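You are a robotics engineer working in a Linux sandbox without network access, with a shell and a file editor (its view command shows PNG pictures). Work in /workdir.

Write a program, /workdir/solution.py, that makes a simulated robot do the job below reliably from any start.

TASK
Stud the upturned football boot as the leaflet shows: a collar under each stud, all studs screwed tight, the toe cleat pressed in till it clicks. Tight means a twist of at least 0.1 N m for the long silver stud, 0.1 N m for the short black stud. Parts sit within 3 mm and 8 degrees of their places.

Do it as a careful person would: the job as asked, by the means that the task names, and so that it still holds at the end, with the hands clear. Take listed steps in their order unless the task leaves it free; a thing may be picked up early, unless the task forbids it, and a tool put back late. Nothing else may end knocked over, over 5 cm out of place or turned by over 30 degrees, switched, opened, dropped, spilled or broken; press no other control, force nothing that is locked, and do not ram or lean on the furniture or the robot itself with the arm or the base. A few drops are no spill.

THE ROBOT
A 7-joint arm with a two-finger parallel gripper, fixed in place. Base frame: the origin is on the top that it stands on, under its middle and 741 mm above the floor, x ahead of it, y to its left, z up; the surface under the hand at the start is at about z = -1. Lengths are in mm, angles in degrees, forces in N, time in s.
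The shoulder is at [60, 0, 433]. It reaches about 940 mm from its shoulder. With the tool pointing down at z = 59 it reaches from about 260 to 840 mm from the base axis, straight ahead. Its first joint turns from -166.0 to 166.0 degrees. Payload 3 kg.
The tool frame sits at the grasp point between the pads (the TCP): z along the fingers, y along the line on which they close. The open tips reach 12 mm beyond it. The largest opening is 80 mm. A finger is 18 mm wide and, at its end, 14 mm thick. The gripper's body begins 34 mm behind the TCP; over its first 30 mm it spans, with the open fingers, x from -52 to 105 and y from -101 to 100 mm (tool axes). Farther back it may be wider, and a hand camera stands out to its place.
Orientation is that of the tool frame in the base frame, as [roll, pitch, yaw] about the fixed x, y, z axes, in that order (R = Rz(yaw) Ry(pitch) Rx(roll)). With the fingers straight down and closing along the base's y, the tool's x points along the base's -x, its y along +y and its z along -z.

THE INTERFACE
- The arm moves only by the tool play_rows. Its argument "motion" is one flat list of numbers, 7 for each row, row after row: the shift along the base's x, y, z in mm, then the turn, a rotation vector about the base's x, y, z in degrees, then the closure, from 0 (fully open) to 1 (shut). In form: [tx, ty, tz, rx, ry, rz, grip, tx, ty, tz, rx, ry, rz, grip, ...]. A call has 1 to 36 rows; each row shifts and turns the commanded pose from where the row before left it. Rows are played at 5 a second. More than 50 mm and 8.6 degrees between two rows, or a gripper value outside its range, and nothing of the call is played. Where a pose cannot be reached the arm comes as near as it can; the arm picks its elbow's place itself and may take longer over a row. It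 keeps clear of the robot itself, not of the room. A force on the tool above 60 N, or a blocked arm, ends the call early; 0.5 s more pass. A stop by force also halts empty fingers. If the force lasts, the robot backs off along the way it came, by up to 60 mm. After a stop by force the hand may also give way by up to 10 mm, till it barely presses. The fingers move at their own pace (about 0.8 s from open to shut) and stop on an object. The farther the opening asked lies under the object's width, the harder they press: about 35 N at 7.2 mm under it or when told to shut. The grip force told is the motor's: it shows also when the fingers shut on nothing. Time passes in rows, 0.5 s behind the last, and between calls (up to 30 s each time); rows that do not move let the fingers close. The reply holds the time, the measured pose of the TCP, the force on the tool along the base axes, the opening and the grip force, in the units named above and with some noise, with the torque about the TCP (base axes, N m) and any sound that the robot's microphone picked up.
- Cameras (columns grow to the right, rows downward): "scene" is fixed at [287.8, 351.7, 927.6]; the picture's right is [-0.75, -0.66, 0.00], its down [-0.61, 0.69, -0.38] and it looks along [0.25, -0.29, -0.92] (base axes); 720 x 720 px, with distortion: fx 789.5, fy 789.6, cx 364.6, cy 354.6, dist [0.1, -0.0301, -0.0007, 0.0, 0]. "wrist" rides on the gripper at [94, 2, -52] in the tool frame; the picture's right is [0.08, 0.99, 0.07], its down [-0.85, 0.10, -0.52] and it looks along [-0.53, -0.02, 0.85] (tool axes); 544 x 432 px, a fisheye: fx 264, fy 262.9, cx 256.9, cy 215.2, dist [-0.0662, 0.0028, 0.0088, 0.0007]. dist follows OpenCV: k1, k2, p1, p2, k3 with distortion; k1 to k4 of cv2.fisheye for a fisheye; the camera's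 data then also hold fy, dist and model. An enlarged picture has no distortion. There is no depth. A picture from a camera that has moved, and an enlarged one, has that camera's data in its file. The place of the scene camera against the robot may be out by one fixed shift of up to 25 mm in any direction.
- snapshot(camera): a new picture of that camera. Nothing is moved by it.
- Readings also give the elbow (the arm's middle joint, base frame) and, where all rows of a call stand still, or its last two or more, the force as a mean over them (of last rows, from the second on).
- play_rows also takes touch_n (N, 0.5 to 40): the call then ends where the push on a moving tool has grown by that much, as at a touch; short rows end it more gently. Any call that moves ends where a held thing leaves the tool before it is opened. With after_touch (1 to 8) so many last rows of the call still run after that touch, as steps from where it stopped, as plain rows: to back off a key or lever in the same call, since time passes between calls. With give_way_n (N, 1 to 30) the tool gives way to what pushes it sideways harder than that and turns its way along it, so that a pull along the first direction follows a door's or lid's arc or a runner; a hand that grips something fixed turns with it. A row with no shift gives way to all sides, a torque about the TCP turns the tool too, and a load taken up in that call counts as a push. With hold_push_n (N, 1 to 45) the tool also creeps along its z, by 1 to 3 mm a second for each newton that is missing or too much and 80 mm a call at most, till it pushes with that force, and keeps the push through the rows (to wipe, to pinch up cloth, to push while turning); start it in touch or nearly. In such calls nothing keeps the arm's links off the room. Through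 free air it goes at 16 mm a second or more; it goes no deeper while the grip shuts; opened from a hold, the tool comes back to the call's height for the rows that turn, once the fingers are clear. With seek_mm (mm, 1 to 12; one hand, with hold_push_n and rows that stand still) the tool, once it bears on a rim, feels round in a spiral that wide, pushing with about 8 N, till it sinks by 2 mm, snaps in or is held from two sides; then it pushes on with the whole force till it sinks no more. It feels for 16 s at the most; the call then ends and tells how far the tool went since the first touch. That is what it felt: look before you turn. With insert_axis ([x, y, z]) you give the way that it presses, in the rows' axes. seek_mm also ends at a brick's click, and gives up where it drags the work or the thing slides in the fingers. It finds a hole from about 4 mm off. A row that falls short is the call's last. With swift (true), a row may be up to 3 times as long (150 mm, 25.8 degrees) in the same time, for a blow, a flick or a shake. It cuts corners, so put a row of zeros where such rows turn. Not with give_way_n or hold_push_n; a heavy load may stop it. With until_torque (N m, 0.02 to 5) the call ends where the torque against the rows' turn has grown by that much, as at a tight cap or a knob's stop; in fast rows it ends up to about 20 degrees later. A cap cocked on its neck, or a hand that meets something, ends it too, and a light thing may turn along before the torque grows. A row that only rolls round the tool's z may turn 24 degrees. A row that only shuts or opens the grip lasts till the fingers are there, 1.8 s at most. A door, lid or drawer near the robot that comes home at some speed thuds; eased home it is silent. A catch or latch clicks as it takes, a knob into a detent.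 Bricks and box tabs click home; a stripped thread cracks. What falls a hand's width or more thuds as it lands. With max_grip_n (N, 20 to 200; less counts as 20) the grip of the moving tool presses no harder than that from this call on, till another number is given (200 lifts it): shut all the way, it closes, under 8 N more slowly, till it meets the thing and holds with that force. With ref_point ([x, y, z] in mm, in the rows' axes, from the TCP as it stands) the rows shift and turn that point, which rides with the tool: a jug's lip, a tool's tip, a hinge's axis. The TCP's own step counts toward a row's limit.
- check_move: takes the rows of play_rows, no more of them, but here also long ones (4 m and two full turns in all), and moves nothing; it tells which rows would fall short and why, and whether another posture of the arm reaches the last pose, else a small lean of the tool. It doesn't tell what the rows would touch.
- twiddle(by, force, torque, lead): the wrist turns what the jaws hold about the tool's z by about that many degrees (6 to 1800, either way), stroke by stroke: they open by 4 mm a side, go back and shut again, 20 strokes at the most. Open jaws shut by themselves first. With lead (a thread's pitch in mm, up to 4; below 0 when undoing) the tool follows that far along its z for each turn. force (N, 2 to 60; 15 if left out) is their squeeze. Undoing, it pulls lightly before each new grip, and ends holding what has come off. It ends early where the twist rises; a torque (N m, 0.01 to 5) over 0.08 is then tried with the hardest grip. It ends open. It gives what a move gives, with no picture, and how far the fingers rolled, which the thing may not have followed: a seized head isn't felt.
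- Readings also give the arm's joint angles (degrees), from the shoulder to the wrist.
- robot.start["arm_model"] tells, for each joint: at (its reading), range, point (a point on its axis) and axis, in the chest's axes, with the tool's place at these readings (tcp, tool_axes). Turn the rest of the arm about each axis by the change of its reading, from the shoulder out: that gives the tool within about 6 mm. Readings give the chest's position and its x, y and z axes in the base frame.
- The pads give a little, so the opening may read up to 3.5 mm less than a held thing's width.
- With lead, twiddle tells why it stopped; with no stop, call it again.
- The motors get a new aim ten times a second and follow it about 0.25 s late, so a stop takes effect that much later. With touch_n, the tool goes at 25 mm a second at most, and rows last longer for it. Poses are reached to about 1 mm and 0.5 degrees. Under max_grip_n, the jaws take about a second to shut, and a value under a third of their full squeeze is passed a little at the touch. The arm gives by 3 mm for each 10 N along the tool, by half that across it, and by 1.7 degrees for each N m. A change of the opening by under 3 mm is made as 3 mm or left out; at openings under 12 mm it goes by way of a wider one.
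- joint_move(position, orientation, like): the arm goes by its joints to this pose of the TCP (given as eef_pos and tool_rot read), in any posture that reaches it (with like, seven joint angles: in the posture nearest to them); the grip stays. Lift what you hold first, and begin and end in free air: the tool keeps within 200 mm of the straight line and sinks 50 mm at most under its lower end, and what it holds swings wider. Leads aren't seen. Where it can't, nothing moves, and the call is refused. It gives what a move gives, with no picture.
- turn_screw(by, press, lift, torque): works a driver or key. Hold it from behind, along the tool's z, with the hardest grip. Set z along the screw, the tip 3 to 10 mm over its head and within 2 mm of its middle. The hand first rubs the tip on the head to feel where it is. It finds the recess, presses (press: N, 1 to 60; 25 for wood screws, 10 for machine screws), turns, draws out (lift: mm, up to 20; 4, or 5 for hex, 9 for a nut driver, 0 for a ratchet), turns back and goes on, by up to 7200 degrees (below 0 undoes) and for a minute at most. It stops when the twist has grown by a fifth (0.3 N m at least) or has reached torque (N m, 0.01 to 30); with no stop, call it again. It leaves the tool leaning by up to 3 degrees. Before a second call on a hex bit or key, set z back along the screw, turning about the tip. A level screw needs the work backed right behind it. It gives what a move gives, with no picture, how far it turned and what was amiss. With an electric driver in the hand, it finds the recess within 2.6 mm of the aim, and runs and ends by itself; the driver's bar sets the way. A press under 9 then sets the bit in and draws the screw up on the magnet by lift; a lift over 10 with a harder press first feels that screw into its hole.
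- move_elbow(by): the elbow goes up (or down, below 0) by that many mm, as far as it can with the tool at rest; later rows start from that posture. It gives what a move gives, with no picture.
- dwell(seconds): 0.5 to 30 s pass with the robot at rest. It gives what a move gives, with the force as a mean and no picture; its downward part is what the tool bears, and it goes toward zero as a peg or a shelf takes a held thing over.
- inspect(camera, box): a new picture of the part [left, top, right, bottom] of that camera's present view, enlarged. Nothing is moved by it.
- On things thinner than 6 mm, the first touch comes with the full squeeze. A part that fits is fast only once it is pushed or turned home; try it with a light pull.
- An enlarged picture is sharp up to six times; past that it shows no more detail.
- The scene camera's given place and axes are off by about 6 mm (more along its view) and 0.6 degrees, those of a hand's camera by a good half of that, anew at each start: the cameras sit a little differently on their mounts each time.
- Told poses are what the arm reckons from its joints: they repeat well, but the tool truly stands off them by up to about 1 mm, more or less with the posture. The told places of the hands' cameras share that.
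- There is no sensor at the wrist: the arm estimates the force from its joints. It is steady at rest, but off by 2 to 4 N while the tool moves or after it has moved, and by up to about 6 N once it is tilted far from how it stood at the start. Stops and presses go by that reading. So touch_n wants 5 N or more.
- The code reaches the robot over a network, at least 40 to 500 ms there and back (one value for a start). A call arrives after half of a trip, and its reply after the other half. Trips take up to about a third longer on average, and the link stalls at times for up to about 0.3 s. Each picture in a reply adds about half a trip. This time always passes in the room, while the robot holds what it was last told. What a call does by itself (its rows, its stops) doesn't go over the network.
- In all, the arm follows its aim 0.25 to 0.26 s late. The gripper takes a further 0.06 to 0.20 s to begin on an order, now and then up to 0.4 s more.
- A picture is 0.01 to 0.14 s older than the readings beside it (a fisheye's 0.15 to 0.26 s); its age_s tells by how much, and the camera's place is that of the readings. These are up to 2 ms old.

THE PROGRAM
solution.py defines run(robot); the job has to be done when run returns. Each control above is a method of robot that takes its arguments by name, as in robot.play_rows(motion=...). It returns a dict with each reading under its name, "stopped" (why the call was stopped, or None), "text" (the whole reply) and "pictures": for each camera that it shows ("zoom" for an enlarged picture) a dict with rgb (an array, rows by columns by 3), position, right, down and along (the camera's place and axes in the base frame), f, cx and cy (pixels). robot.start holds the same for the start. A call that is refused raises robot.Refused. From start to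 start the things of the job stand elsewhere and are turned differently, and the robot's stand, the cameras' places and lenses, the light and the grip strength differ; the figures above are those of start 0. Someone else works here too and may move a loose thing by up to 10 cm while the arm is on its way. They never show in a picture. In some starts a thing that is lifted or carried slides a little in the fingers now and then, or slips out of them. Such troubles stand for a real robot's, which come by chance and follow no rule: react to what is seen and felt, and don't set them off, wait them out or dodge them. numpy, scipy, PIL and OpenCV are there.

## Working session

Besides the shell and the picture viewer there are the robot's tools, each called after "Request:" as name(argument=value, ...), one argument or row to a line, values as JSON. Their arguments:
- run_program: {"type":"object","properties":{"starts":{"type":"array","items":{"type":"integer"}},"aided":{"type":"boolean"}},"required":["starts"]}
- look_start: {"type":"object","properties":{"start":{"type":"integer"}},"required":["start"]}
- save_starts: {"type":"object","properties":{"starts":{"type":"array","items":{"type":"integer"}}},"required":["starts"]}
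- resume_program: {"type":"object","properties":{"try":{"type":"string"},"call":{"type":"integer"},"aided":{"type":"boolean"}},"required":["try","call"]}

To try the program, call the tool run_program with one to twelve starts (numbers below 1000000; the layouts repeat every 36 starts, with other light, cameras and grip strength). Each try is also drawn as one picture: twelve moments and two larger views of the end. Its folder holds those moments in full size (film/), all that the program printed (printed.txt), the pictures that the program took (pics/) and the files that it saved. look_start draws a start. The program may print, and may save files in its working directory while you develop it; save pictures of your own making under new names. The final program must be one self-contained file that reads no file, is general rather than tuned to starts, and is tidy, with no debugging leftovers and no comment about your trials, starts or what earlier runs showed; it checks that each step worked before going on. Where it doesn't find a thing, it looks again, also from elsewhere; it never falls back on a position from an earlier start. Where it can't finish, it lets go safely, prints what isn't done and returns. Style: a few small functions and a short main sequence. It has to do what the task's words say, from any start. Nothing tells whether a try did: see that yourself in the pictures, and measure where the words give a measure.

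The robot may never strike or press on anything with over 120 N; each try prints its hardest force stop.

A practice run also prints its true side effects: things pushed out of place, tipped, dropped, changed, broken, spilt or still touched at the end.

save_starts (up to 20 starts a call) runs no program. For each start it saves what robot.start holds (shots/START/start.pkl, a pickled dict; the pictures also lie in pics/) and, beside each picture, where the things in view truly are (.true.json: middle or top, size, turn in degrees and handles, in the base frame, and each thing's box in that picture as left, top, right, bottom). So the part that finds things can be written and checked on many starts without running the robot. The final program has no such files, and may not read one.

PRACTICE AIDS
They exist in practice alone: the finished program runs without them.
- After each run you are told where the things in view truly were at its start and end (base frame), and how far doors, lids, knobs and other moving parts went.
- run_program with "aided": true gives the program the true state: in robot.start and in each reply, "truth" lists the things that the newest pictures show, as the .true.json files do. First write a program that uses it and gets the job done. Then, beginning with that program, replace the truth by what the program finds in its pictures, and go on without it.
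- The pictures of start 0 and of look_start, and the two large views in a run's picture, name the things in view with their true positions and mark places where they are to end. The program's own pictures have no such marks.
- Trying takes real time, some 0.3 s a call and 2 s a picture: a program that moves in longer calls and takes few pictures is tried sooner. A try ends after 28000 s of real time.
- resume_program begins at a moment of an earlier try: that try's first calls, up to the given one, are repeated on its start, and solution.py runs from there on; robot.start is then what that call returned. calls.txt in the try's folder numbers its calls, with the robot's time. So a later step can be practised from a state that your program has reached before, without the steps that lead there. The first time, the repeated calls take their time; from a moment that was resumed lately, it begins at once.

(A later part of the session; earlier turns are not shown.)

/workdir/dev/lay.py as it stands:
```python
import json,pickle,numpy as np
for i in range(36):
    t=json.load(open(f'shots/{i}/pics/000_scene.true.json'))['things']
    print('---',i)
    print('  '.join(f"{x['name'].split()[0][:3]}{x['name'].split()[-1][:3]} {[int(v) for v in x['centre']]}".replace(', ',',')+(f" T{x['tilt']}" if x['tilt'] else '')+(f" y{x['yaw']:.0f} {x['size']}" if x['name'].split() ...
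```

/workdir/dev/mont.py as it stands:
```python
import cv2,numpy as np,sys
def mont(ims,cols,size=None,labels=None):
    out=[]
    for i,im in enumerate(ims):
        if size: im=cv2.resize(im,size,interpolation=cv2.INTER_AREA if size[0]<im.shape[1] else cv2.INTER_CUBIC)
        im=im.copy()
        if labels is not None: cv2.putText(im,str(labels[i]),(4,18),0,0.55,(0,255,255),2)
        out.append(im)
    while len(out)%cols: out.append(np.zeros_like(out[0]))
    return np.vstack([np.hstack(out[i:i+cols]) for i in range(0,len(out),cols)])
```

```bash
cd /workdir; cat > dev/base.py <<'E'
import numpy as np, cv2, pickle, time
from scipy.spatial.transform import Rotation as Rot

def down(yaw):
    """tool down; tool x points along heading yaw (camera side)"""
    c,s=np.cos(np.radians(yaw)),np.sin(np.radians(yaw))
    return np.array([[c,s,0],[s,-c,0],[0,0,-1.]])

class Arm:
    def __init__(s,robot):
        s.r=robot; s.last=robot.start; s.sync(); s.g=float(np.clip(1-s.last['opening']/80,0,1)); s.n=0
        if s.last['finger_force']>5: s.g=1.0
    def sync(s):
        s.p=np.array(s.last['eef_pos'],float); s.R=Rot.from_euler('xyz',s.last['tool_rot'],degrees=True).as_matrix()
    def show(s,tag=''):
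        L=s.last
        extra=[l for l in L['text'].split('\n') if not l.startswith(('time','eef','tool_rot','wrist_','opening','finger_f','joint an','elbow','chest'))]
        print(tag,'t',L['time'],L['eef_pos'],L['tool_rot'],'F',L['wrist_force'],'T',L['wrist_torque'],'o',L['opening'],L['finger_force'],'q7',L['joint angles'][6],'|',L['stopped'],extra)
    def call(s,name,tag='',**k):
        s.last=getattr(s.r,name)(**k); s.show(tag or name); return s.last
    def go(s,p=None,R=None,op=None,step=40,tag='go',**k):
        p=s.p if p is None else np.array(p,float); R=s.R if R is None else R
        if op is not None: s.g=1-op/80
        rv=Rot.from_matrix(R@s.R.T).as_rotvec(degrees=True); d=p-s.p
        n=int(max(1,np.ceil(np.linalg.norm(d)/step),np.ceil(np.linalg.norm(rv)/8)))
        row=[*(d/n),*(rv/n),s.g]
        while n>0:
            m=min(n,36); n-=m
            s.call('play_rows',tag,motion=[float(x) for x in row*m],**k)
            if s.last['stopped']: s.sync(); return s.last
        s.p,s.R=p,R
        return s.last
    def still(s,n=2,op=None,tag='still',**k):
        if op is not None: s.g=1-op/80
        return s.call('play_rows',tag,motion=[0,0,0,0,0,0,float(s.g)]*n,**k)
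    def snap(s,cam='wrist'):
        L=s.r.snapshot(camera=cam); s.truth=L.get('truth'); return L['pictures'][cam]
    def zoom(s,cam,pic,P,half):
        u=proj(pic,P); H,W=pic['rgb'].shape[:2]
        h=half*pic['f']/np.linalg.norm(np.array(P)-pic['position'])
        b=[max(0,int(u[0]-h)),max(0,int(u[1]-h)),min(W,int(u[0]+h)),min(H,int(u[1]+h))]
        L=s.r.inspect(camera=cam,box=b); z=L['pictures']['zoom']
        print('zoom',b,{k:(v.shape if k=='rgb' else v) for k,v in z.items() if k in('rgb','f','cx','cy')})
        return z

def proj(c,P):
    d=np.array(P,float)-c['position']; x,y,z=d@c['right'],d@c['down'],d@c['along']
    m=c.get('model')
    if m=='fisheye':
        r=np.hypot(x,y); t=np.arctan2(r,z); k=c['dist']; td=t*(1+k[0]*t**2+k[1]*t**4+k[2]*t**6+k[3]*t**8)
        a,b=x*td/r,y*td/r
    else:
        a,b=x/z,y/z
        if m=='radial':
            k=c['dist']; r2=a*a+b*b; g=1+k[0]*r2+k[1]*r2*r2+k[4]*r2**3
            a,b=a*g+2*k[2]*a*b+k[3]*(r2+2*a*a),b*g+k[2]*(r2+2*b*b)+2*k[3]*a*b
    return np.stack([c['cx']+c['f']*a,c['cy']+c.get('fy',c['f'])*b],-1)
def things(T,key):
    if isinstance(T,dict): T=T['things']
    return [t for t in T if key in t['name']]
E
cat > dev/e1.py <<'E'
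def run(robot):
    A=Arm(robot); T=robot.start['truth']; print(T)
    sc=robot.start['pictures']['scene']
    robot.inspect(camera='scene',box=[170,40,370,300])
    A.go([450,200,330],down(137))
    robot.inspect(camera='scene',box=[350,40,560,300])
    boot=things(T,'boot')[0]; c=np.array(boot['centre'])
    A.go([c[0],c[1],260],down(137)); A.still()
    w=A.snap(); A.zoom('wrist',w,[c[0],c[1],120],130)
    ax=np.array([np.cos(np.radians(-133)),np.sin(np.radians(-133)),0])
    A.go([c[0],c[1],150]+ax*85,down(137)); A.still()
    w=A.snap(); A.zoom('wrist',w,[c[0],c[1],118]+ax*85,40)
    for key,i in (('long',0),('cleat',0),('blue',1)):
        p=np.array(things(T,key)[i]['centre'])
        A.go([*A.p[:2],200]); A.go([p[0],p[1],200]); A.go([p[0],p[1],110]); A.still()
        w=A.snap(); A.zoom('wrist',w,p,50 if key=='long' else 30)
    A.go([*A.p[:2],200])
E
cat dev/base.py dev/e1.py > solution.py
```

```text
(no output)
```

Request:
run_program(
  starts=[0],
  aided=true,
)

```text
start 0: the program ran to its end; ended at 33 s after 30 calls; force stops 0; side effects: none; picture: runs/003_start0/film.png
truly, at the start (base frame, mm): blue stud collar middle [757.0, 194.0, 14.0], turned 177.0 degrees; blue stud collar middle [691.0, 240.0, 14.0], turned 78.0 degrees; orange stud collar middle [676.0, 78.0, 3.0], turned 18.0 degrees; orange stud collar middle [710.0, 191.0, 14.0], turned -79.0 degrees; orange stud collar middle [740.0, 348.0, 3.0], turned -144.0 degrees; orange stud collar middle [633.0, 64.0, 14.0], turned -32.0 degrees; long silver stud middle [356.0, -55.0, 28.0], turned -57.0 degrees; long silver stud middle [388.0, -85.0, 28.0], turned -166.0 degrees; short black stud middle [386.0, -24.0, 26.0], turned -116.0 degrees; short black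 stud middle [417.0, -53.0, 26.0], turned -133.0 degrees; short black stud middle [325.0, -25.0, 26.0], turned 106.0 degrees; short black stud middle [355.0, 6.0, 26.0], turned 47.0 degrees; white toe cleat middle [583.0, 299.0, 24.0], turned 47.0 degrees; football boot stand middle [505.0, 102.0, 66.0], turned -133.0 degrees; studding board middle [505.0, 102.0, 11.0], turned -133.0 degrees; studding leaflet middle [691.0, -96.0, 132.0], turned -133.0 degrees
truly, at the end (base frame, mm): blue stud collar middle [757.0, 194.0, 14.0], turned 177.0 degrees; blue stud collar middle [691.0, 240.0, 14.0], turned 78.0 degrees; orange stud collar middle [676.0, 78.0, 3.0], turned 18.0 degrees; orange stud collar middle [710.0, 191.0, 14.0], turned -79.0 degrees; orange stud collar middle [740.0, 348.0, 3.0], turned -144.0 degrees; orange stud collar middle [633.0, 64.0, 14.0], turned -32.0 degrees; long silver stud middle [356.0, -55.0, 28.0], turned -57.0 degrees; long silver stud middle [388.0, -85.0, 28.0], turned -166.0 degrees; short black stud middle [386.0, -24.0, 26.0], turned -116.0 degrees; short black stud middle [417.0, -53.0, 26.0], turned -133.0 degrees; short black stud middle [325.0, -25.0, 26.0], turned 106.0 degrees; short black stud middle [355.0, 6.0, 26.0], turned 47.0 degrees; white toe cleat middle [583.0, 299.0, 24.0], turned 47.0 degrees; football boot stand middle [505.0, 102.0, 66.0], turned -133.0 degrees; blue work t-shirt middle [926.0, 368.0, 43.0], its own corners (two of the hem, then the upper outer ends) [[852.0, 427.0, 3.0], [947.0, 375.0, 1.0], [779.0, 330.0, 11.0], [917.0, 459.0, 0.0]], the middle of its top edge [984.0, 269.0, 3.0], 12% lying open; studding board middle [505.0, 102.0, 11.0], turned -133.0 degrees
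 T [-0.01, -0.15, 0.0] o 80.1 0.1 q7 31.3 | None ["joints allow a turn about the tool's z of: [130.0, -270.0]"]
go t 14.8 [355.0, -54.0, 110.2] [-179.8, 0.0, 136.9] F [0.5, 0.4, 0.2] T [0.15, -0.07, 0.04] o 80.1 0.1 q7 39.4 | None ["joints allow a turn about the tool's z of: [150.0, -300.0]"]
still t 16.0 [355.1, -54.1, 110.6] [-179.8, 0.1, 136.9] F [0.5, 0.7, 0.1] T [0.1, -0.03, 0.09] o 80.1 0.1 q7 39.4 | None ['mean force: [0.55, 0.6, 0.07]', "joints allow a turn about the tool's z of: [150.0, -300.0]"]
zoom [177, 151, 338, 311] {'f': 809.6, 'cx': 269.8, 'cy': 214.6, 'rgb': (544, 544, 3)}
go t 18.3 [355.3, -54.3, 200.6] [-179.9, 0.1, 136.9] F [-1.1, -0.9, 1.7] T [0.17, -0.2, -0.08] o 80.1 0.0 q7 30.2 | None ["joints allow a turn about the tool's z of: [130.0, -270.0]"]
go t 21.4 [582.3, 300.1, 200.1] [-179.6, 0.0, 136.9] F [-0.7, -0.6, 0.1] T [0.09, -0.26, -0.18] o 80.1 0.1 q7 83.9 | None ["joints allow a turn about the tool's z of: [80.0, -320.0]"]
go t 22.8 [583.1, 300.3, 110.5] [-179.9, 0.0, 136.9] F [-1.7, -0.5, 1.6] T [0.13, -0.52, 0.01] o 80.1 0.0 q7 86.5 | None ["joints allow a turn about the tool's z of: [80.0, -320.0]"]
still t 24.0 [582.8, 299.8, 110.4] [-179.8, 0.0, 136.9] F [-1.5, -0.3, 1.3] T [0.04, -0.53, 0.05] o 80.1 0.1 q7 86.5 | None ['mean force: [-1.48, -0.3, 1.33]', "joints allow a turn about the tool's z of: [80.0, -320.0]"]
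zoom [210, 180, 304, 274] {'f': 1477.7, 'cx': 271.4, 'cy': 202.0, 'rgb': (544, 544, 3)}
go t 26.3 [582.5, 299.3, 200.0] [-179.9, 0.0, 136.9] F [0.1, 0.1, 1.4] T [0.12, 0.05, 0.08] o 80.1 0.1 q7 84.1 | None ["joints allow a turn about the tool's z of: [80.0, -320.0]"]
go t 27.9 [690.3, 240.2, 200.2] [-179.8, -0.1, 137.0] F [-0.2, -0.3, 0.1] T [0.04, -0.1, -0.04] o 80.1 0.1 q7 73.1 | None ["joints allow a turn about the tool's z of: [80.0, -300.0]"]
go t 29.3 [690.7, 240.7, 110.0] [-179.9, 0.0, 136.9] F [-0.4, -0.6, 0.7] T [-0.04, -0.2, -0.03] o 80.1 0.0 q7 74.4 | None ["joints allow a turn about the tool's z of: [80.0, -300.0]"]
still t 30.5 [690.3, 240.6, 110.1] [-179.9, 0.0, 136.9] F [-0.2, -0.7, 0.5] T [0.0, -0.26, -0.09] o 80.1 0.0 q7 74.4 | None ['mean force: [-0.16, -0.69, 0.57]', "joints allow a turn about the tool's z of: [80.0, -300.0]"]
zoom [214, 174, 304, 264] {'f': 1550.9, 'cx': 258.7, 'cy': 248.4, 'rgb': (544, 544, 3)}
go t 32.8 [690.0, 240.8, 200.1] [-179.8, 0.0, 137.0] F [-0.2, -1.0, 0.4] T [0.16, -0.16, -0.04] o 80.1 0.0 q7 73.5 | None ["joints allow a turn about the tool's z of: [80.0, -300.0]"]
```

Request:
save_starts(
  starts=[36,39,43,53,69,58],
)

```text
shots/36: start.pkl, pics/000_scene.true.json, pics/000_wrist.true.json
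shots/39: start.pkl, pics/000_scene.true.json, pics/000_wrist.true.json
shots/43: start.pkl, pics/000_scene.true.json, pics/000_wrist.true.json
shots/53: start.pkl, pics/000_scene.true.json, pics/000_wrist.true.json
shots/69: start.pkl, pics/000_scene.true.json, pics/000_wrist.true.json
shots/58: start.pkl, pics/000_scene.true.json, pics/000_wrist.true.json
```

```bash
cd /workdir; ls runs/003_start0 runs/003_start0/pics; head -c 5000 runs/003_start0/printed.txt | tail -c 2600; cat runs/003_start0/pics/*zoom.json | head -c 600; sed -i 's/range(36)/[36,39,43,53,69,58,33,22]/' dev/lay.py; python3 dev/lay.py
```

```text
runs/003_start0:
calls.txt
film
film.png
pics
printed.txt
solution.py

runs/003_start0/pics:
000_scene.json
000_scene.png
000_wrist.json
000_wrist.png
001_zoom.json
001_zoom.png
003_zoom.json
003_zoom.png
007_wrist.json
007_wrist.png
008_zoom.json
008_zoom.png
011_wrist.json
011_wrist.png
012_zoom.json
012_zoom.png
018_wrist.json
018_wrist.png
019_zoom.json
019_zoom.png
026_wrist.json
026_wrist.png
027_zoom.json
027_zoom.png
033_wrist.json
033_wrist.png
034_zoom.json
034_zoom.png
 q7 65.9 | None ["joints allow a turn about the tool's z of: [50.0, -280.0]"]
go t 4.8 [505.0, 101.8, 260.1] [-179.9, -0.1, 137.0] F [-0.4, 0.0, 1.0] T [0.12, -0.23, -0.01] o 80.1 0.0 q7 56.5 | None ["joints allow a turn about the tool's z of: [60.0, -260.0]"]
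still t 6.0 [504.7, 102.2, 260.5] [-179.9, 0.0, 136.9] F [-0.4, 0.1, 0.9] T [0.09, -0.23, -0.02] o 80.1 0.0 q7 56.7 | None ['mean force: [-0.46, 0.07, 0.94]', "joints allow a turn about the tool's z of: [60.0, -260.0]"]
zoom [103, 29, 423, 350] {'f': 277.6, 'cx': 255.8, 'cy': 334.5, 'rgb': (544, 544, 3)}
go t 8.5 [446.6, 40.7, 149.6] [-179.9, 0.1, 137.0] F [-1.1, -1.2, 0.9] T [0.31, -0.29, -0.01] o 80.1 0.2 q7 56.6 | None ["joints allow a turn about the tool's z of: [120.0, -310.0]"]
still t 9.7 [446.9, 40.6, 150.1] [-179.9, 0.1, 136.9] F [-1.0, -1.3, 1.2] T [0.33, -0.29, -0.01] o 80.1 0.0 q7 56.7 | None ['mean force: [-0.98, -1.3, 1.07]', "joints allow a turn about the tool's z of: [120.0, -310.0]"]
zoom [165, 207, 332, 374] {'f': 686.0, 'cx': 301.9, 'cy': 22.2, 'rgb': (544, 544, 3)}
go t 11.8 [446.6, 40.3, 200.6] [-179.9, 0.1, 136.9] F [-1.2, -1.7, 0.1] T [0.31, -0.25, -0.21] o 80.1 0.1 q7 50.8 | None ["joints allow a turn about the tool's z of: [70.0, -260.0]"]
go t 13.4 [355.3, -54.3, 200.6] [179.9, 0.1, 137.0] F [0.5, -0.3, 0.8] T [-0.01, -0.15, 0.0] o 80.1 0.1 q7 31.3 | None ["joints allow a turn about the tool's z of: [130.0, -270.0]"]
go t 14.8 [355.0, -54.0, 110.2] [-179.8, 0.0, 136.9] F [0.5, 0.4, 0.2] T [0.15, -0.07, 0.04] o 80.1 0.1 q7 39.4 | None ["joints allow a turn about the tool's z of: [150.0, -300.0]"]
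still t 16.0 [355.1, -54.1, 110.6] [-179.8, 0.1, 136.9] F [0.5, 0.7, 0.1] T [0.1, -0.03, 0.09] o 80.1 0.1 q7 39.4 | None ['mean force: [0.55, 0.6, 0.07]', "joints allow a turn about the tool's z of: [150.0, -300.0]"]
zoom [177, 151, 338, 311] {'f': 809.6, 'cx': 269.8, 'cy': 214.6, 'rgb': (544, 544, 3)}
go t 18.3 [355.3, -54.3, 200.6] [-179.9, 0.1, 136.9] F [-1.1, -0.9, 1.7] T [0.17, -0.2, -0.08] o 80.1 0.0 q7 30.2 | None ["joints allow a turn about the tool's z of: [130.0, -270.0]"]
go t 21.4 [582.3, 300.1, 200.1] [-179.6, 0.0, 136.9] F [-0.7, -0.6, 0.1] T [0.09, -0.26, -0.18] o 80.1 0.1 q7 83.9 | None ["joints allow a turn about the tool's z of: [80.0, -320.0]"]
go t 22.8 [583.1, 300.3, 110.5] [-179.9, 0.0, 136.9] F [-1.7, -0.5, 1.6] T [0.13, -0.52, 0.01] o 80.1 0.0 q7 86.5 | None ["joints allow a turn about the tool's z of: [80.0, -320.0]"]
still t 24.0 [582.8, 299.8, 110.4] [-179.8, 0.0, 136.9] F [-1.5, -0.3, 1.3] T [0.04, -0.53, 0.05] o 80.1 0.1 q7 86.5 | None ['mean force: [-1{"position": [287.8, 351.7, 927.6], "right": [-0.7492, -0.6623, 0.0], "down": [-0.6121, 0.6925, -0.3818], "along": [0.2528, -0.286, -0.9243], "f": 2224.5, "cx": 624.8, "cy": 872.7, "age_s": 0.042}{"position": [287.8, 351.7, 927.6], "right": [-0.7492, -0.6623, 0.0], "down": [-0.6121, 0.6925, -0.3818], "along": [0.2528, -0.286, -0.9243], "f": 2224.5, "cx": 106.9, "cy": 872.7, "age_s": 0.024}{"position": [437.5, 167.9, 312.2], "right": [0.6232, 0.7784, -0.0756], "down": [0.6899, -0.5017, 0.5218], "along": [0.3682, -0.3774, -0.8498], "f": 277.6, "cx": 255.8, "cy": 334.5, "age_s": 0.181}{"position"--- 36
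blucol [757,194,14]  blucol [691,240,14]  oracol [676,78,3]  oracol [710,191,14]  oracol [740,348,3]  oracol [633,64,14]  lonstu [356,-55,28]  lonstu [388,-85,28]  shostu [386,-24,26]  shostu [417,-53,26]  shostu [325,-25,26]  shostu [355,6,26]  whicle [583,299,24] y47 [11.0, 24.0, 19.0]  foosta [505,102,66] y-133 [253.0, 122.0, 111.0]  stuboa [505,102,11]  stulea [691,-96,132] y-133 [420.0, 193.0, 265.0]
--- 39
blucol [443,340,7]  blucol [296,252,7]  oracol [324,366,7]  oracol [263,342,-5]  oracol [595,352,7]  oracol [313,406,-5] T180  lonstu [774,241,21]  lonstu [730,288,21]  shostu [729,243,19]  shostu [727,198,19]  shostu [772,196,19]  shostu [775,286,19]  whicle [340,174,18] y176 [12.0, 25.0, 20.0]  stulea [510,521,124] y2 [420.0, 193.0, 265.0]
--- 43
blucol [288,522,12]  blucol [407,246,12]  oracol [370,391,12]  oracol [405,556,12]  oracol [237,638,-1]  oracol [436,446,0] T177  lonstu [314,-20,16] T90  lonstu [270,63,31] T90  shostu [311,47,31] T90  shostu [343,60,31] T90  shostu [263,-12,16] T90  shostu [335,15,31] T90  whicle [181,500,24] y90 [13.0, 28.0, 22.0]  stulea [546,279,127] y-89 [420.0, 193.0, 265.0]  foosta [274,282,71] y-89 [292.0, 140.0, 127.0]  stuboa [276,275,9]
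--- 53
blucol [393,-334,7]  blucol [643,-367,-5]  oracol [657,-293,7]  oracol [698,-278,7]  oracol [775,-229,-5]  oracol [593,-181,7]  lonstu [228,-213,22]  lonstu [182,-165,22]  shostu [181,-212,20]  shostu [227,-261,20]  shostu [229,-166,20]  shostu [180,-260,20]  whicle [635,-134,19] y-1 [12.0, 27.0, 21.0]  stulea [361,-483,124] y-178 [420.0, 193.0, 265.0]  foosta [418,-217,64] y179 [277.0, 134.0, 121.0]  stuboa [418,-217,4]
--- 69
blucol [284,283,12]  blucol [259,388,12]  oracol [616,426,12]  oracol [413,392,12]  oracol [160,267,-1]  oracol [298,408,12]  lonstu [730,358,27]  lonstu [737,260,27]  shostu [734,310,25]  shostu [783,313,25]  shostu [797,284,30] T90  shostu [780,362,25]  whicle [316,190,24] y0 [13.0, 28.0, 21.0]  foosta [529,294,71] y4 [290.0, 140.0, 127.0]  stulea [560,573,127] y6 [420.0, 193.0, 265.0]  stuboa [535,296,9]
--- 58
blucol [379,288,14]  blucol [552,461,14]  oracol [493,446,14]  oracol [339,340,14]  oracol [243,268,2]  oracol [437,457,14]  lonstu [763,344,30]  lonstu [808,394,30]  shostu [811,346,27]  shostu [766,296,27]  shostu [814,298,27]  shostu [761,391,27]  whicle [357,232,26] y-177 [13.0, 27.0, 21.0]  foosta [571,333,72] y3 [281.0, 136.0, 123.0]  stuboa [571,333,11]  stulea [509,602,130] y4 [420.0, 193.0, 265.0]
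--- 33
blucol [284,283,12]  blucol [259,388,12]  oracol [616,426,12]  oracol [413,392,12]  oracol [160,267,-1]  oracol [298,408,12]  lonstu [730,358,27]  lonstu [737,260,27]  shostu [734,310,25]  shostu [783,313,25]  shostu [797,284,30] T90  shostu [780,362,25]  whicle [316,190,24] y8 [13.0, 28.0, 21.0]  foosta [529,294,71] y4 [290.0, 140.0, 127.0]  stuboa [535,296,9]
--- 22
blucol [379,288,14]  blucol [552,461,14]  oracol [493,446,14]  oracol [339,340,14]  oracol [243,268,2]  oracol [437,457,14]  lonstu [763,344,30]  lonstu [808,394,30]  shostu [811,346,27]  shostu [766,296,27]  shostu [814,298,27]  shostu [761,391,27]  whicle [357,232,26] y-177 [13.0, 27.0, 21.0]
```

```bash
cd /workdir; cat > dev/mz.py <<'E'
import sys,glob,os
sys.path.insert(0,'/workdir/dev')
from mont import *
# usage: mz.py out cols size files...
out,cols,size=sys.argv[1],int(sys.argv[2]),int(sys.argv[3])
fs=sys.argv[4:]
ims=[]
for f in fs:
    im=cv2.imread(f); k=size/max(im.shape[:2]); im=cv2.resize(im,None,fx=k,fy=k,interpolation=cv2.INTER_AREA if k<1 else cv2.INTER_CUBIC)
    c=np.zeros((size,size,3),np.uint8); c[:im.shape[0],:im.shape[1]]=im[:size,:size]; ims.append(c)
cv2.imwrite('/workdir/view/'+out+'.png',mont(ims,cols,None,[os.path.basename(f)[:-4] for f in fs]))
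E
python3 dev/mz.py a 3 544 runs/003_start0/pics/*zoom.png
```

```text
(no output)
```

View /workdir/view/a.png

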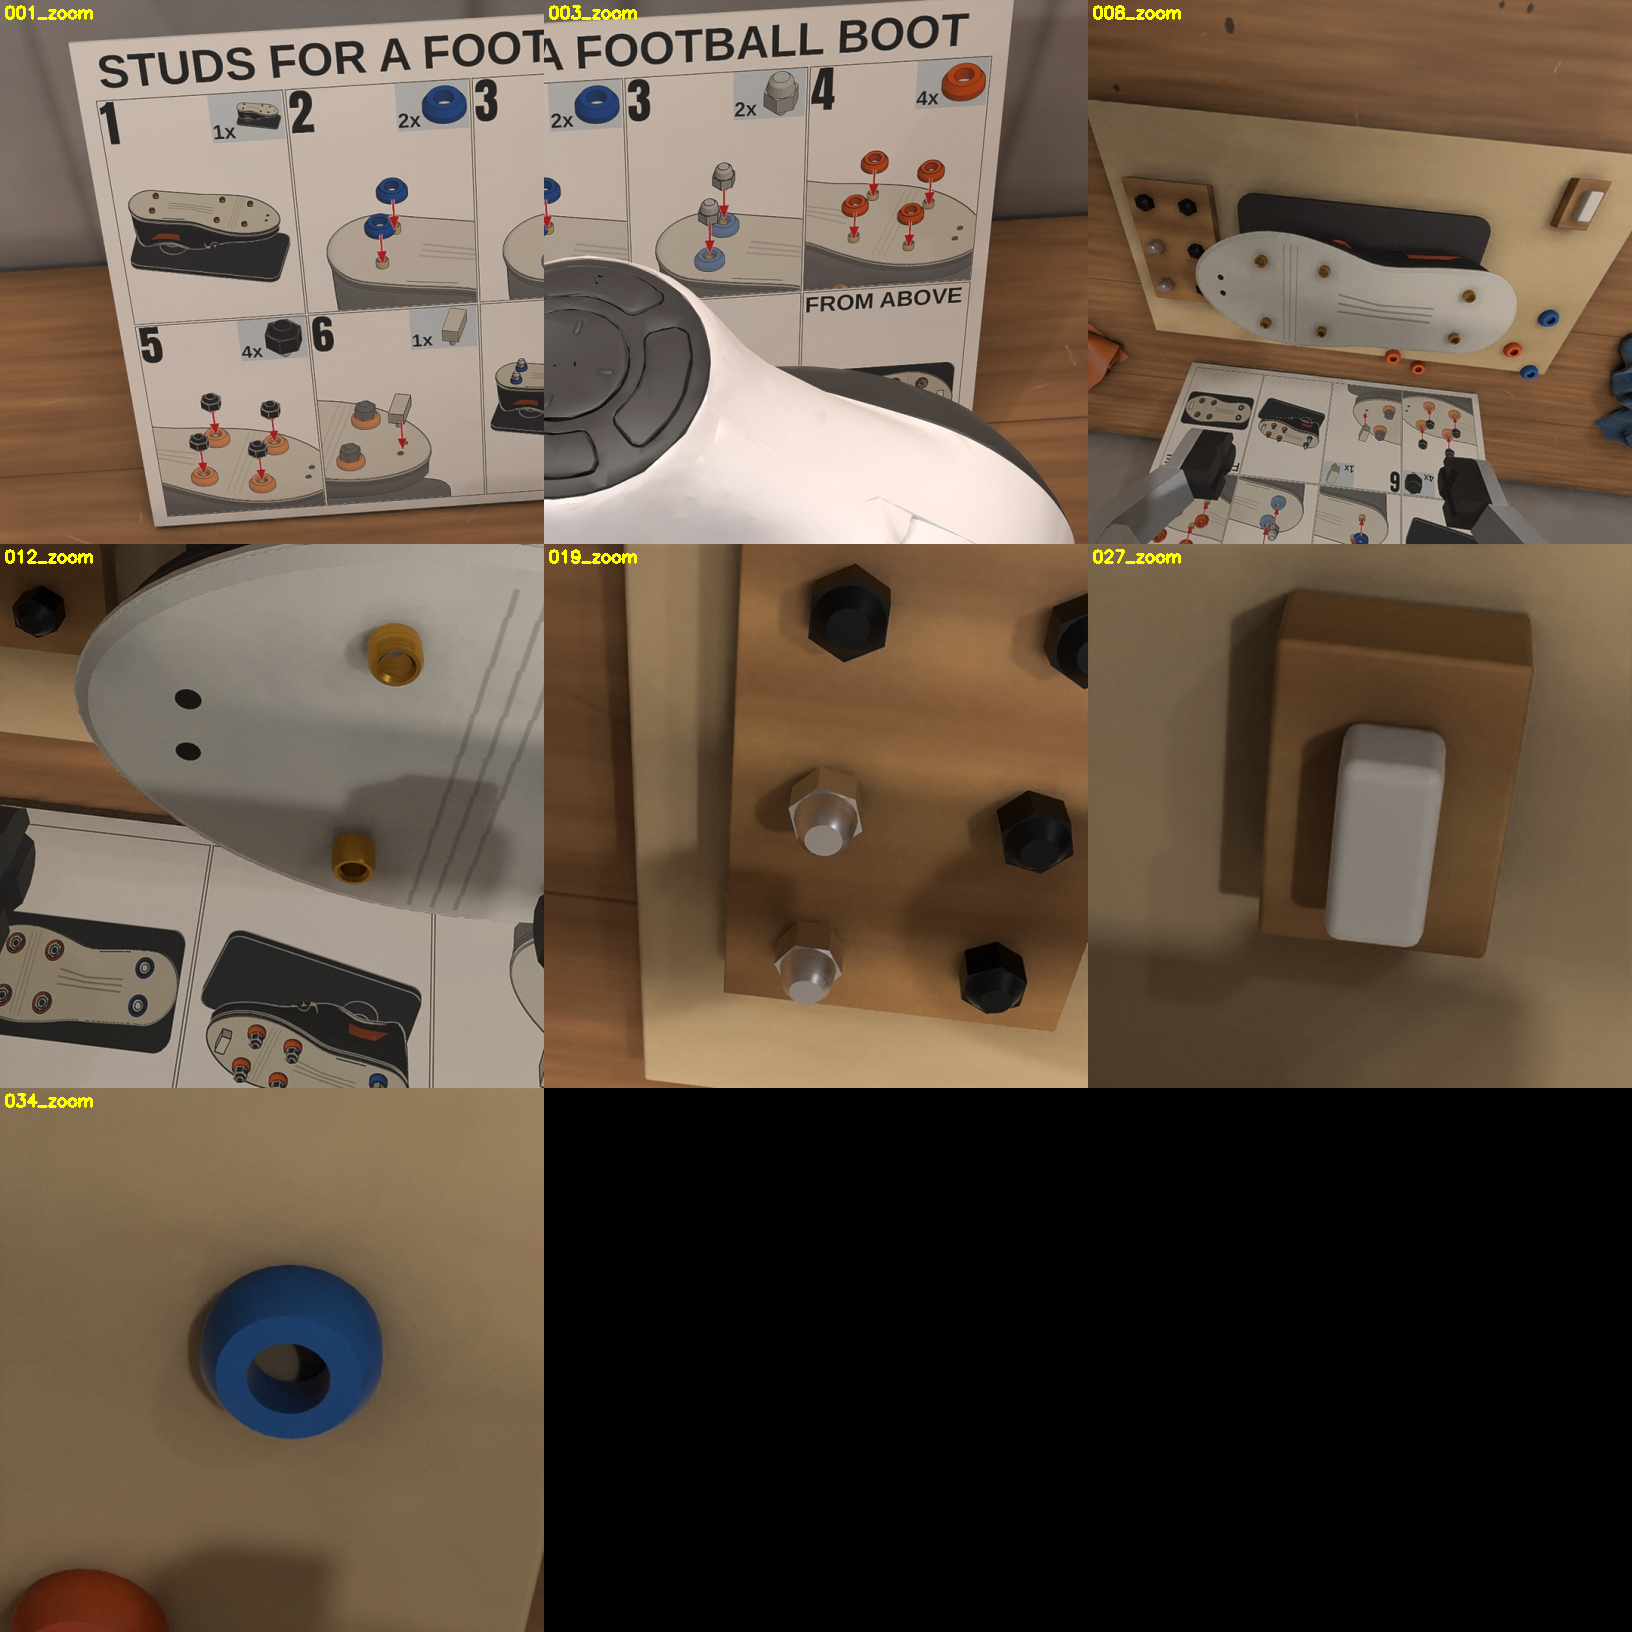

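```bash
cd /workdir; sed -i "s/extra=\[l for l in L\['text'\].split('\\\\n') if not l.startswith(('time'/extra=[l for l in L['text'].split('\\\\n') if not l.startswith(('joints allow','time'/" dev/base.py; grep -n extra= dev/base.py
cat > dev/e2.py <<'E'
def run(robot):
    A=Arm(robot); T=robot.start['truth']
    A.show=lambda tag='':None
    st=np.mean([t['centre'] for t in things(T,'stud') if t['name'].endswith(' stud')],0)
    boot=things(T,'boot')[0]; c=np.array(boot['centre']); c[2]=boot['foot_top_z'][1]-3
    yaw=boot['yaw']; ax=np.array([np.cos(np.radians(yaw)),np.sin(np.radians(yaw)),0])
    c=c+ax*8
    az=np.degrees(np.arctan2(c[1],c[0]))
    w=robot.start['pictures']['wrist']; cam=A.R.T@(w['position']-A.p); al=A.R.T@w['along']
    for dy,pitch,dist in ((0,0,250),(0,-25,220),(70,0,230),(70,-20,300),(0,0,180),(-70,-20,220),(-110,0,240),(-150,-20,240),(-50,15,240)):
        R=down(az+180+dy)@Rot.from_euler('y',-pitch,degrees=True).as_matrix()
        p=c-R@al*dist-R@cam
        A.go(p,R); A.still()
        w=A.snap()
        P=np.array([c+ax*a+np.cross([0,0,1],ax)*b for a in (-115,120) for b in (-35,35)])
        u=proj(w,P); lo=np.maximum(u.min(0),0); hi=np.minimum(u.max(0),[544,432])
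        L=robot.inspect(camera='wrist',box=[int(x) for x in (*lo,*hi)])
        D.append((L['eef_pos'],L['tool_rot'],L['joint angles'],L['pictures']['zoom']))
        print(L['eef_pos'],np.round(p,1),L['tool_rot'],L['joint angles'])
    pickle.dump((D,T),open('views.pkl','wb'))
D=[]
E
cat dev/base.py dev/e2.py > solution.py
```

```text
17:        extra=[l for l in L['text'].split('\n') if not l.startswith(('joints allow','time','eef','tool_rot','wrist_','opening','finger_f','joint an','elbow','chest'))]
```

Request:
run_program(
  starts=[0,6,28],
  aided=true,
)

```text
start 0: the program crashed; ended at 4 s after 4 calls; force stops 0; side effects: none; picture: runs/005_start0/film.png
truly, at the start (base frame, mm): blue stud collar middle [757.0, 194.0, 14.0], turned 177.0 degrees; blue stud collar middle [691.0, 240.0, 14.0], turned 78.0 degrees; orange stud collar middle [676.0, 78.0, 3.0], turned 18.0 degrees; orange stud collar middle [710.0, 191.0, 14.0], turned -79.0 degrees; orange stud collar middle [740.0, 348.0, 3.0], turned -144.0 degrees; orange stud collar middle [633.0, 64.0, 14.0], turned -32.0 degrees; long silver stud middle [356.0, -55.0, 28.0], turned -57.0 degrees; long silver stud middle [388.0, -85.0, 28.0], turned -166.0 degrees; short black stud middle [386.0, -24.0, 26.0], turned -116.0 degrees; short black stud middle [417.0, -53.0, 26.0], turned -133.0 degrees; short black stud middle [325.0, -25.0, 26.0], turned 106.0 degrees; short black stud middle [355.0, 6.0, 26.0], turned 47.0 degrees; white toe cleat middle [583.0, 299.0, 24.0], turned 47.0 degrees; football boot stand middle [505.0, 102.0, 66.0], turned -133.0 degrees; studding board middle [505.0, 102.0, 11.0], turned -133.0 degrees; studding leaflet middle [691.0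, -96.0, 132.0], turned -133.0 degrees
truly, at the end (base frame, mm): blue stud collar middle [757.0, 194.0, 14.0], turned 177.0 degrees; blue stud collar middle [691.0, 240.0, 14.0], turned 78.0 degrees; orange stud collar middle [676.0, 78.0, 3.0], turned 18.0 degrees; orange stud collar middle [710.0, 191.0, 14.0], turned -79.0 degrees; orange stud collar middle [740.0, 348.0, 3.0], turned -144.0 degrees; orange stud collar middle [633.0, 64.0, 14.0], turned -32.0 degrees; long silver stud middle [356.0, -55.0, 28.0], turned -57.0 degrees; long silver stud middle [388.0, -85.0, 28.0], turned -166.0 degrees; short black stud middle [386.0, -24.0, 26.0], turned -116.0 degrees; short black stud middle [417.0, -53.0, 26.0], turned -133.0 degrees; short black stud middle [325.0, -25.0, 26.0], turned 106.0 degrees; short black stud middle [355.0, 6.0, 26.0], turned 47.0 degrees; white toe cleat middle [583.0, 299.0, 24.0], turned 47.0 degrees; football boot stand middle [505.0, 102.0, 66.0], turned -133.0 degrees; studding board middle [505.0, 102.0, 11.0], turned -133.0 degrees; studding leaflet middle [691.0, -96.0, 132.0], turned -133.0 degrees
Traceback (most recent call last):
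  File "solution.py", line 78, in run
    D.append((L['eef_pos'],L['tool_rot'],L['joint angles'],L['pictures']['zoom']))
              ~^^^^^^^^^^^
KeyError: 'eef_pos'

start 6: the program crashed; ended at 5 s after 4 calls; force stops 0; side effects: none; picture: runs/005_start6/film.png
truly, at the start (base frame, mm): blue stud collar middle [276.0, 389.0, 14.0], turned 6.0 degrees; blue stud collar middle [241.0, 238.0, 14.0], turned -3.0 degrees; orange stud collar middle [495.0, 402.0, 14.0], turned -160.0 degrees; orange stud collar middle [254.0, 323.0, 14.0], turned -69.0 degrees; orange stud collar middle [420.0, 396.0, 14.0], turned 129.0 degrees; orange stud collar middle [318.0, 278.0, 14.0], turned -168.0 degrees; long silver stud middle [759.0, 259.0, 30.0], turned -17.0 degrees; long silver stud middle [752.0, 357.0, 30.0], turned -139.0 degrees; short black stud middle [707.0, 304.0, 27.0], turned -38.0 degrees; short black stud middle [704.0, 353.0, 27.0], turned -85.0 degrees; short black stud middle [755.0, 308.0, 27.0], turned 174.0 degrees; short black stud middle [710.0, 256.0, 27.0], turned -104.0 degrees; white toe cleat middle [295.0, 185.0, 26.0], turned -176.0 degrees; football boot stand middle [509.0, 290.0, 73.0], turned 4.0 degrees
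truly, at the end (base frame, mm): blue stud collar middle [276.0, 389.0, 14.0], turned 6.0 degrees; blue stud collar middle [241.0, 238.0, 14.0], turned -3.0 degrees; orange stud collar middle [495.0, 402.0, 14.0], turned -160.0 degrees; orange stud collar middle [254.0, 323.0, 14.0], turned -69.0 degrees; orange stud collar middle [420.0, 396.0, 14.0], turned 129.0 degrees; orange stud collar middle [318.0, 278.0, 14.0], turned -168.0 degrees; long silver stud middle [759.0, 259.0, 30.0], turned -17.0 degrees; long silver stud middle [752.0, 357.0, 30.0], turned -139.0 degrees; short black stud middle [707.0, 304.0, 27.0], turned -38.0 degrees; short black stud middle [704.0, 353.0, 27.0], turned -85.0 degrees; short black stud middle [755.0, 308.0, 27.0], turned 174.0 degrees; short black stud middle [710.0, 256.0, 27.0], turned -104.0 degrees; white toe cleat middle [295.0, 185.0, 26.0], turned -176.0 degrees; football boot stand middle [509.0, 290.0, 73.0], turned 4.0 degrees; studding board middle [511.0, 290.0, 11.0], turned 4.0 degrees; studding leaflet middle [462.0, 558.0, 130.0], turned 1.0 degrees
Traceback (most recent call last):
  File "solution.py", line 78, in run
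    D.append((L['eef_pos'],L['tool_rot'],L['joint angles'],L['pictures']['zoom']))
              ~^^^^^^^^^^^
KeyError: 'eef_pos'

start 28: the program crashed; ended at 4 s after 4 calls; force stops 0; side effects: none; picture: runs/005_start28/film.png
truly, at the start (base frame, mm): blue stud collar middle [281.0, 409.0, 13.0], turned 153.0 degrees; blue stud collar middle [494.0, 418.0, 2.0], turned -44.0 degrees; orange stud collar middle [322.0, 265.0, 13.0], turned -76.0 degrees; orange stud collar middle [246.0, 375.0, 2.0], turned 29.0 degrees; orange stud collar middle [233.0, 278.0, 2.0], turned 51.0 degrees; orange stud collar middle [337.0, 433.0, 2.0], turned 44.0 degrees; long silver stud middle [743.0, 251.0, 27.0], turned -146.0 degrees; long silver stud middle [700.0, 256.0, 27.0], turned -76.0 degrees; short black stud middle [748.0, 295.0, 25.0], turned 37.0 degrees; short black stud middle [704.0, 300.0, 25.0], turned 142.0 degrees; short black stud middle [739.0, 208.0, 25.0], turned -118.0 degrees; short black stud middle [695.0, 212.0, 25.0], turned -126.0 degrees; white toe cleat middle [316.0, 213.0, 23.0], turned 174.0 degrees; studding leaflet middle [569.0, 541.0, 130.0], turned -5.0 degrees; blue work t-shirt middle [56.0, 443.0, 41.0], its own corners (two of the hem, then the upper outer ends) [[55.0, 349.0, 1.0], [38.0, 456.0, -1.0], [176.0, 350.0, 10.0], [-10.0, 381.0, -1.0]], the middle of its top edge [99.0, 550.0, 2.0], 12% lying open; football boot stand middle [524.0, 274.0, 65.0], turned -6.0 degrees
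truly, at the end (base frame, mm): blue stud collar middle [281.0, 409.0, 13.0], turned 153.0 degrees; blue stud collar middle [494.0, 418.0, 2.0], turned -44.0 degrees; orange stud collar middle [322.0, 265.0, 13.0], turned -76.0 degrees; orange stud collar middle [246.0, 375.0, 2.0], turned 29.0 degrees; orange stud collar middle [233.0, 278.0, 2.0], turned 51.0 degrees; orange stud collar middle [337.0, 433.0, 2.0], turned 44.0 degrees; long silver stud middle [743.0, 251.0, 27.0], turned -146.0 degrees; long silver stud middle [700.0, 256.0, 27.0], turned -76.0 degrees; short black stud middle [748.0, 295.0, 25.0], turned 37.0 degrees; short black stud middle [704.0, 300.0, 25.0], turned 142.0 degrees; short black stud middle [739.0, 208.0, 25.0], turned -118.0 degrees; short black stud middle [695.0, 212.0, 25.0], turned -126.0 degrees; white toe cleat middle [316.0, 213.0, 23.0], turned 174.0 degrees; football boot stand middle [524.0, 274.0, 65.0], turned -6.0 degrees; studding board middle [524.0, 274.0, 10.0], turned -6.0 degrees; studding leaflet middle [569.0, 541.0, 130.0], turned -5.0 degrees
Traceback (most recent call last):
  File "solution.py", line 78, in run
    D.append((L['eef_pos'],L['tool_rot'],L['joint angles'],L['pictures']['zoom']))
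              ~^^^^^^^^^^^
KeyError: 'eef_pos'
```

```bash
cd /workdir; ls runs runs/*start6; python3 dev/mz.py a 6 320 runs/*start6/pics/*zoom.png runs/*start28/pics/*zoom.png
```

```text
runs:
003_start0
005_start0
005_start28
005_start6

runs/005_start6:
calls.txt
film
film.png
pics
printed.txt
solution.py
```

View /workdir/view/a.png

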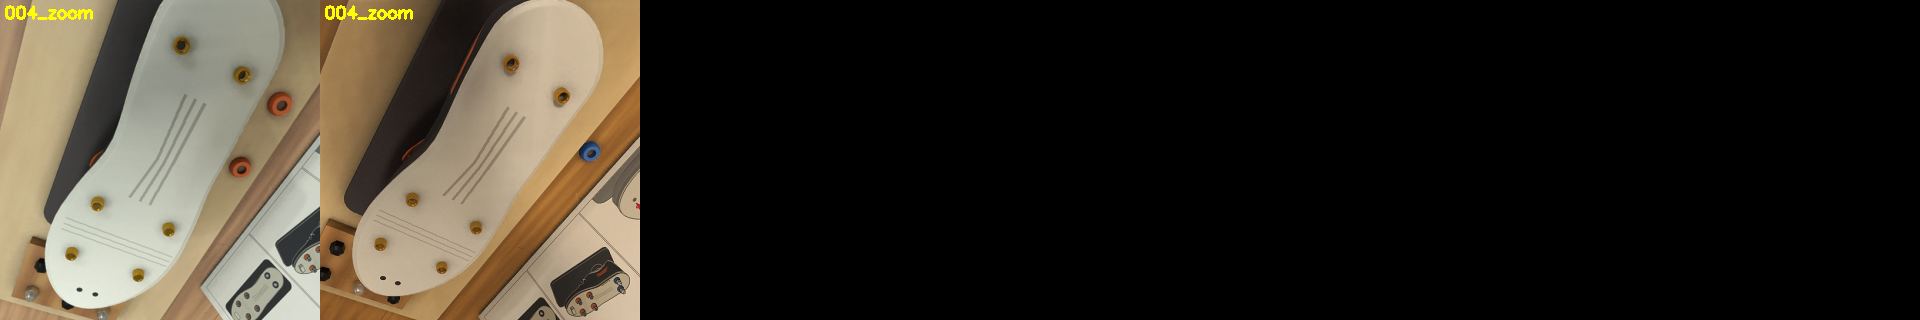

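```bash
cd /workdir; python3 - <<'E'
s=open('dev/e2.py').read()
s=s.replace("D.append((L['eef_pos'],L['tool_rot'],L['joint angles'],L['pictures']['zoom']))","Z=L; L=A.last; D.append((L['eef_pos'],L['tool_rot'],L['joint angles'],Z['pictures']['zoom']))").replace("    pickle.dump","    print(Z.keys(),Z['text'][:300]); print(robot.snapshot(camera='wrist').keys())\n    pickle.dump")
open('dev/e2.py','w').write(s)
s=open('dev/base.py').read()
s=s.replace("def down(yaw)","import builtins\ndef print(*a):\n    with open('log.txt','a') as f: builtins.print(*a,file=f)\n\ndef down(yaw)",1)
open('dev/base.py','w').write(s)
E
cat dev/base.py dev/e2.py > solution.py; rm -r runs/005*
```

```text
(no output)
```

Request:
run_program(
  starts=[0,6],
  aided=true,
)

```text
start 0: the program ran to its end; ended at 41 s after 37 calls; force stops 0; side effects: none; picture: runs/006_start0/film.png
truly, at the start (base frame, mm): blue stud collar middle [757.0, 194.0, 14.0], turned 177.0 degrees; blue stud collar middle [691.0, 240.0, 14.0], turned 78.0 degrees; orange stud collar middle [676.0, 78.0, 3.0], turned 18.0 degrees; orange stud collar middle [710.0, 191.0, 14.0], turned -79.0 degrees; orange stud collar middle [740.0, 348.0, 3.0], turned -144.0 degrees; orange stud collar middle [633.0, 64.0, 14.0], turned -32.0 degrees; long silver stud middle [356.0, -55.0, 28.0], turned -57.0 degrees; long silver stud middle [388.0, -85.0, 28.0], turned -166.0 degrees; short black stud middle [386.0, -24.0, 26.0], turned -116.0 degrees; short black stud middle [417.0, -53.0, 26.0], turned -133.0 degrees; short black stud middle [325.0, -25.0, 26.0], turned 106.0 degrees; short black stud middle [355.0, 6.0, 26.0], turned 47.0 degrees; white toe cleat middle [583.0, 299.0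, 24.0], turned 47.0 degrees; football boot stand middle [505.0, 102.0, 66.0], turned -133.0 degrees; studding board middle [505.0, 102.0, 11.0], turned -133.0 degrees; studding leaflet middle [691.0, -96.0, 132.0], turned -133.0 degrees
truly, at the end (base frame, mm): blue stud collar middle [757.0, 194.0, 14.0], turned 177.0 degrees; blue stud collar middle [691.0, 240.0, 14.0], turned 78.0 degrees; orange stud collar middle [676.0, 78.0, 3.0], turned 18.0 degrees; orange stud collar middle [710.0, 191.0, 14.0], turned -79.0 degrees; orange stud collar middle [740.0, 348.0, 3.0], turned -144.0 degrees; orange stud collar middle [633.0, 64.0, 14.0], turned -32.0 degrees; long silver stud middle [356.0, -55.0, 28.0], turned -57.0 degrees; long silver stud middle [388.0, -85.0, 28.0], turned -166.0 degrees; short black stud middle [386.0, -24.0, 26.0], turned -116.0 degrees; short black stud middle [417.0, -53.0, 26.0], turned -133.0 degrees; short black stud middle [325.0, -25.0, 26.0], turned 106.0 degrees; short black stud middle [355.0, 6.0, 26.0], turned 47.0 degrees; white toe cleat middle [583.0, 299.0, 24.0], turned 47.0 degrees; football boot stand middle [505.0, 102.0, 66.0], turned -133.0 degrees; studding board middle [505.0, 102.0, 11.0], turned -133.0 degrees; studding leaflet middle [691.0, -96.0, 132.0], turned -133.0 degrees

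start 6: the program ran to its end; ended at 37 s after 37 calls; force stops 0; side effects: none; picture: runs/006_start6/film.png
truly, at the start (base frame, mm): blue stud collar middle [276.0, 389.0, 14.0], turned 6.0 degrees; blue stud collar middle [241.0, 238.0, 14.0], turned -3.0 degrees; orange stud collar middle [495.0, 402.0, 14.0], turned -160.0 degrees; orange stud collar middle [254.0, 323.0, 14.0], turned -69.0 degrees; orange stud collar middle [420.0, 396.0, 14.0], turned 129.0 degrees; orange stud collar middle [318.0, 278.0, 14.0], turned -168.0 degrees; long silver stud middle [759.0, 259.0, 30.0], turned -17.0 degrees; long silver stud middle [752.0, 357.0, 30.0], turned -139.0 degrees; short black stud middle [707.0, 304.0, 27.0], turned -38.0 degrees; short black stud middle [704.0, 353.0, 27.0], turned -85.0 degrees; short black stud middle [755.0, 308.0, 27.0], turned 174.0 degrees; short black stud middle [710.0, 256.0, 27.0], turned -104.0 degrees; white toe cleat middle [295.0, 185.0, 26.0], turned -176.0 degrees; football boot stand middle [509.0, 290.0, 73.0], turned 4.0 degrees
truly, at the end (base frame, mm): blue stud collar middle [276.0, 389.0, 14.0], turned 6.0 degrees; blue stud collar middle [241.0, 238.0, 14.0], turned -3.0 degrees; orange stud collar middle [495.0, 402.0, 14.0], turned -160.0 degrees; orange stud collar middle [254.0, 323.0, 14.0], turned -69.0 degrees; orange stud collar middle [420.0, 396.0, 14.0], turned 129.0 degrees; orange stud collar middle [318.0, 278.0, 14.0], turned -168.0 degrees; long silver stud middle [759.0, 259.0, 30.0], turned -17.0 degrees; long silver stud middle [752.0, 357.0, 30.0], turned -139.0 degrees; short black stud middle [707.0, 304.0, 27.0], turned -38.0 degrees; short black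 stud middle [704.0, 353.0, 27.0], turned -85.0 degrees; short black stud middle [755.0, 308.0, 27.0], turned 174.0 degrees; short black stud middle [710.0, 256.0, 27.0], turned -104.0 degrees; white toe cleat middle [295.0, 185.0, 26.0], turned -176.0 degrees; football boot stand middle [509.0, 290.0, 73.0], turned 4.0 degrees; studding board middle [511.0, 290.0, 11.0], turned 4.0 degrees; studding leaflet middle [462.0, 558.0, 130.0], turned 1.0 degrees
```

```bash
cd /workdir; ls runs runs/*start6; cat runs/*start6/log.txt; python3 dev/mz.py a 5 320 runs/*start6/pics/*zoom.png
```

```text
runs:
003_start0
006_start0
006_start6

runs/006_start6:
calls.txt
film
film.png
log.txt
pics
printed.txt
solution.py
views.pkl
[485.0, 277.3, 297.3] [484.7 277.5 297.7] [-179.9, -0.3, -150.6] [19.1, 4.7, 14.0, 134.7, -1.8, 41.1, 5.0]
[549.9, 314.4, 266.5] [550.8 314.6 266.9] [180.0, -24.9, -150.6] [21.6, 32.0, 12.6, 96.2, -4.9, 77.5, 6.6]
[516.2, 265.0, 279.4] [516.6 265.6 280.3] [-179.8, 0.1, -80.7] [7.5, 10.0, 22.5, 131.5, -6.1, 39.2, -64.8]
[510.2, 305.2, 348.5] [510.  305.2 348.8] [179.9, -19.9, -80.8] [17.1, 11.1, 23.2, 116.8, -23.3, 65.7, -46.8]
[514.6, 294.1, 236.3] [515.2 294.4 237. ] [-180.0, 0.1, -150.6] [16.5, 17.0, 16.0, 129.1, -8.2, 34.7, 9.3]
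[542.2, 274.4, 269.1] [542.1 274.7 269.9] [-179.9, -20.1, 139.1] [13.9, 18.4, 11.6, 119.2, 18.5, 52.6, 53.4]
[516.3, 319.6, 288.4] [516.5 320.4 289. ] [179.8, -0.1, 99.2] [30.5, 12.5, 4.6, 125.3, -1.4, 42.1, 116.8]
[507.3, 265.1, 289.2] [507.6 266.  289.6] [-180.0, -19.9, 59.0] [74.6, 5.3, -42.1, 142.3, 38.5, 19.7, 119.2]
[454.3, 318.1, 275.1] [453.8 319.1 276. ] [-180.0, 15.2, 159.2] [83.3, 7.1, -42.3, 140.3, -18.3, 28.6, 77.9]
dict_keys(['stopped', 'text', '2.28 times; it has an f, cx and cy of its own', 'truth', 'pictures']) 2.28 times; it has an f, cx and cy of its own
dict_keys(['stopped', 'text', 'taken', 'truth', 'pictures'])
```

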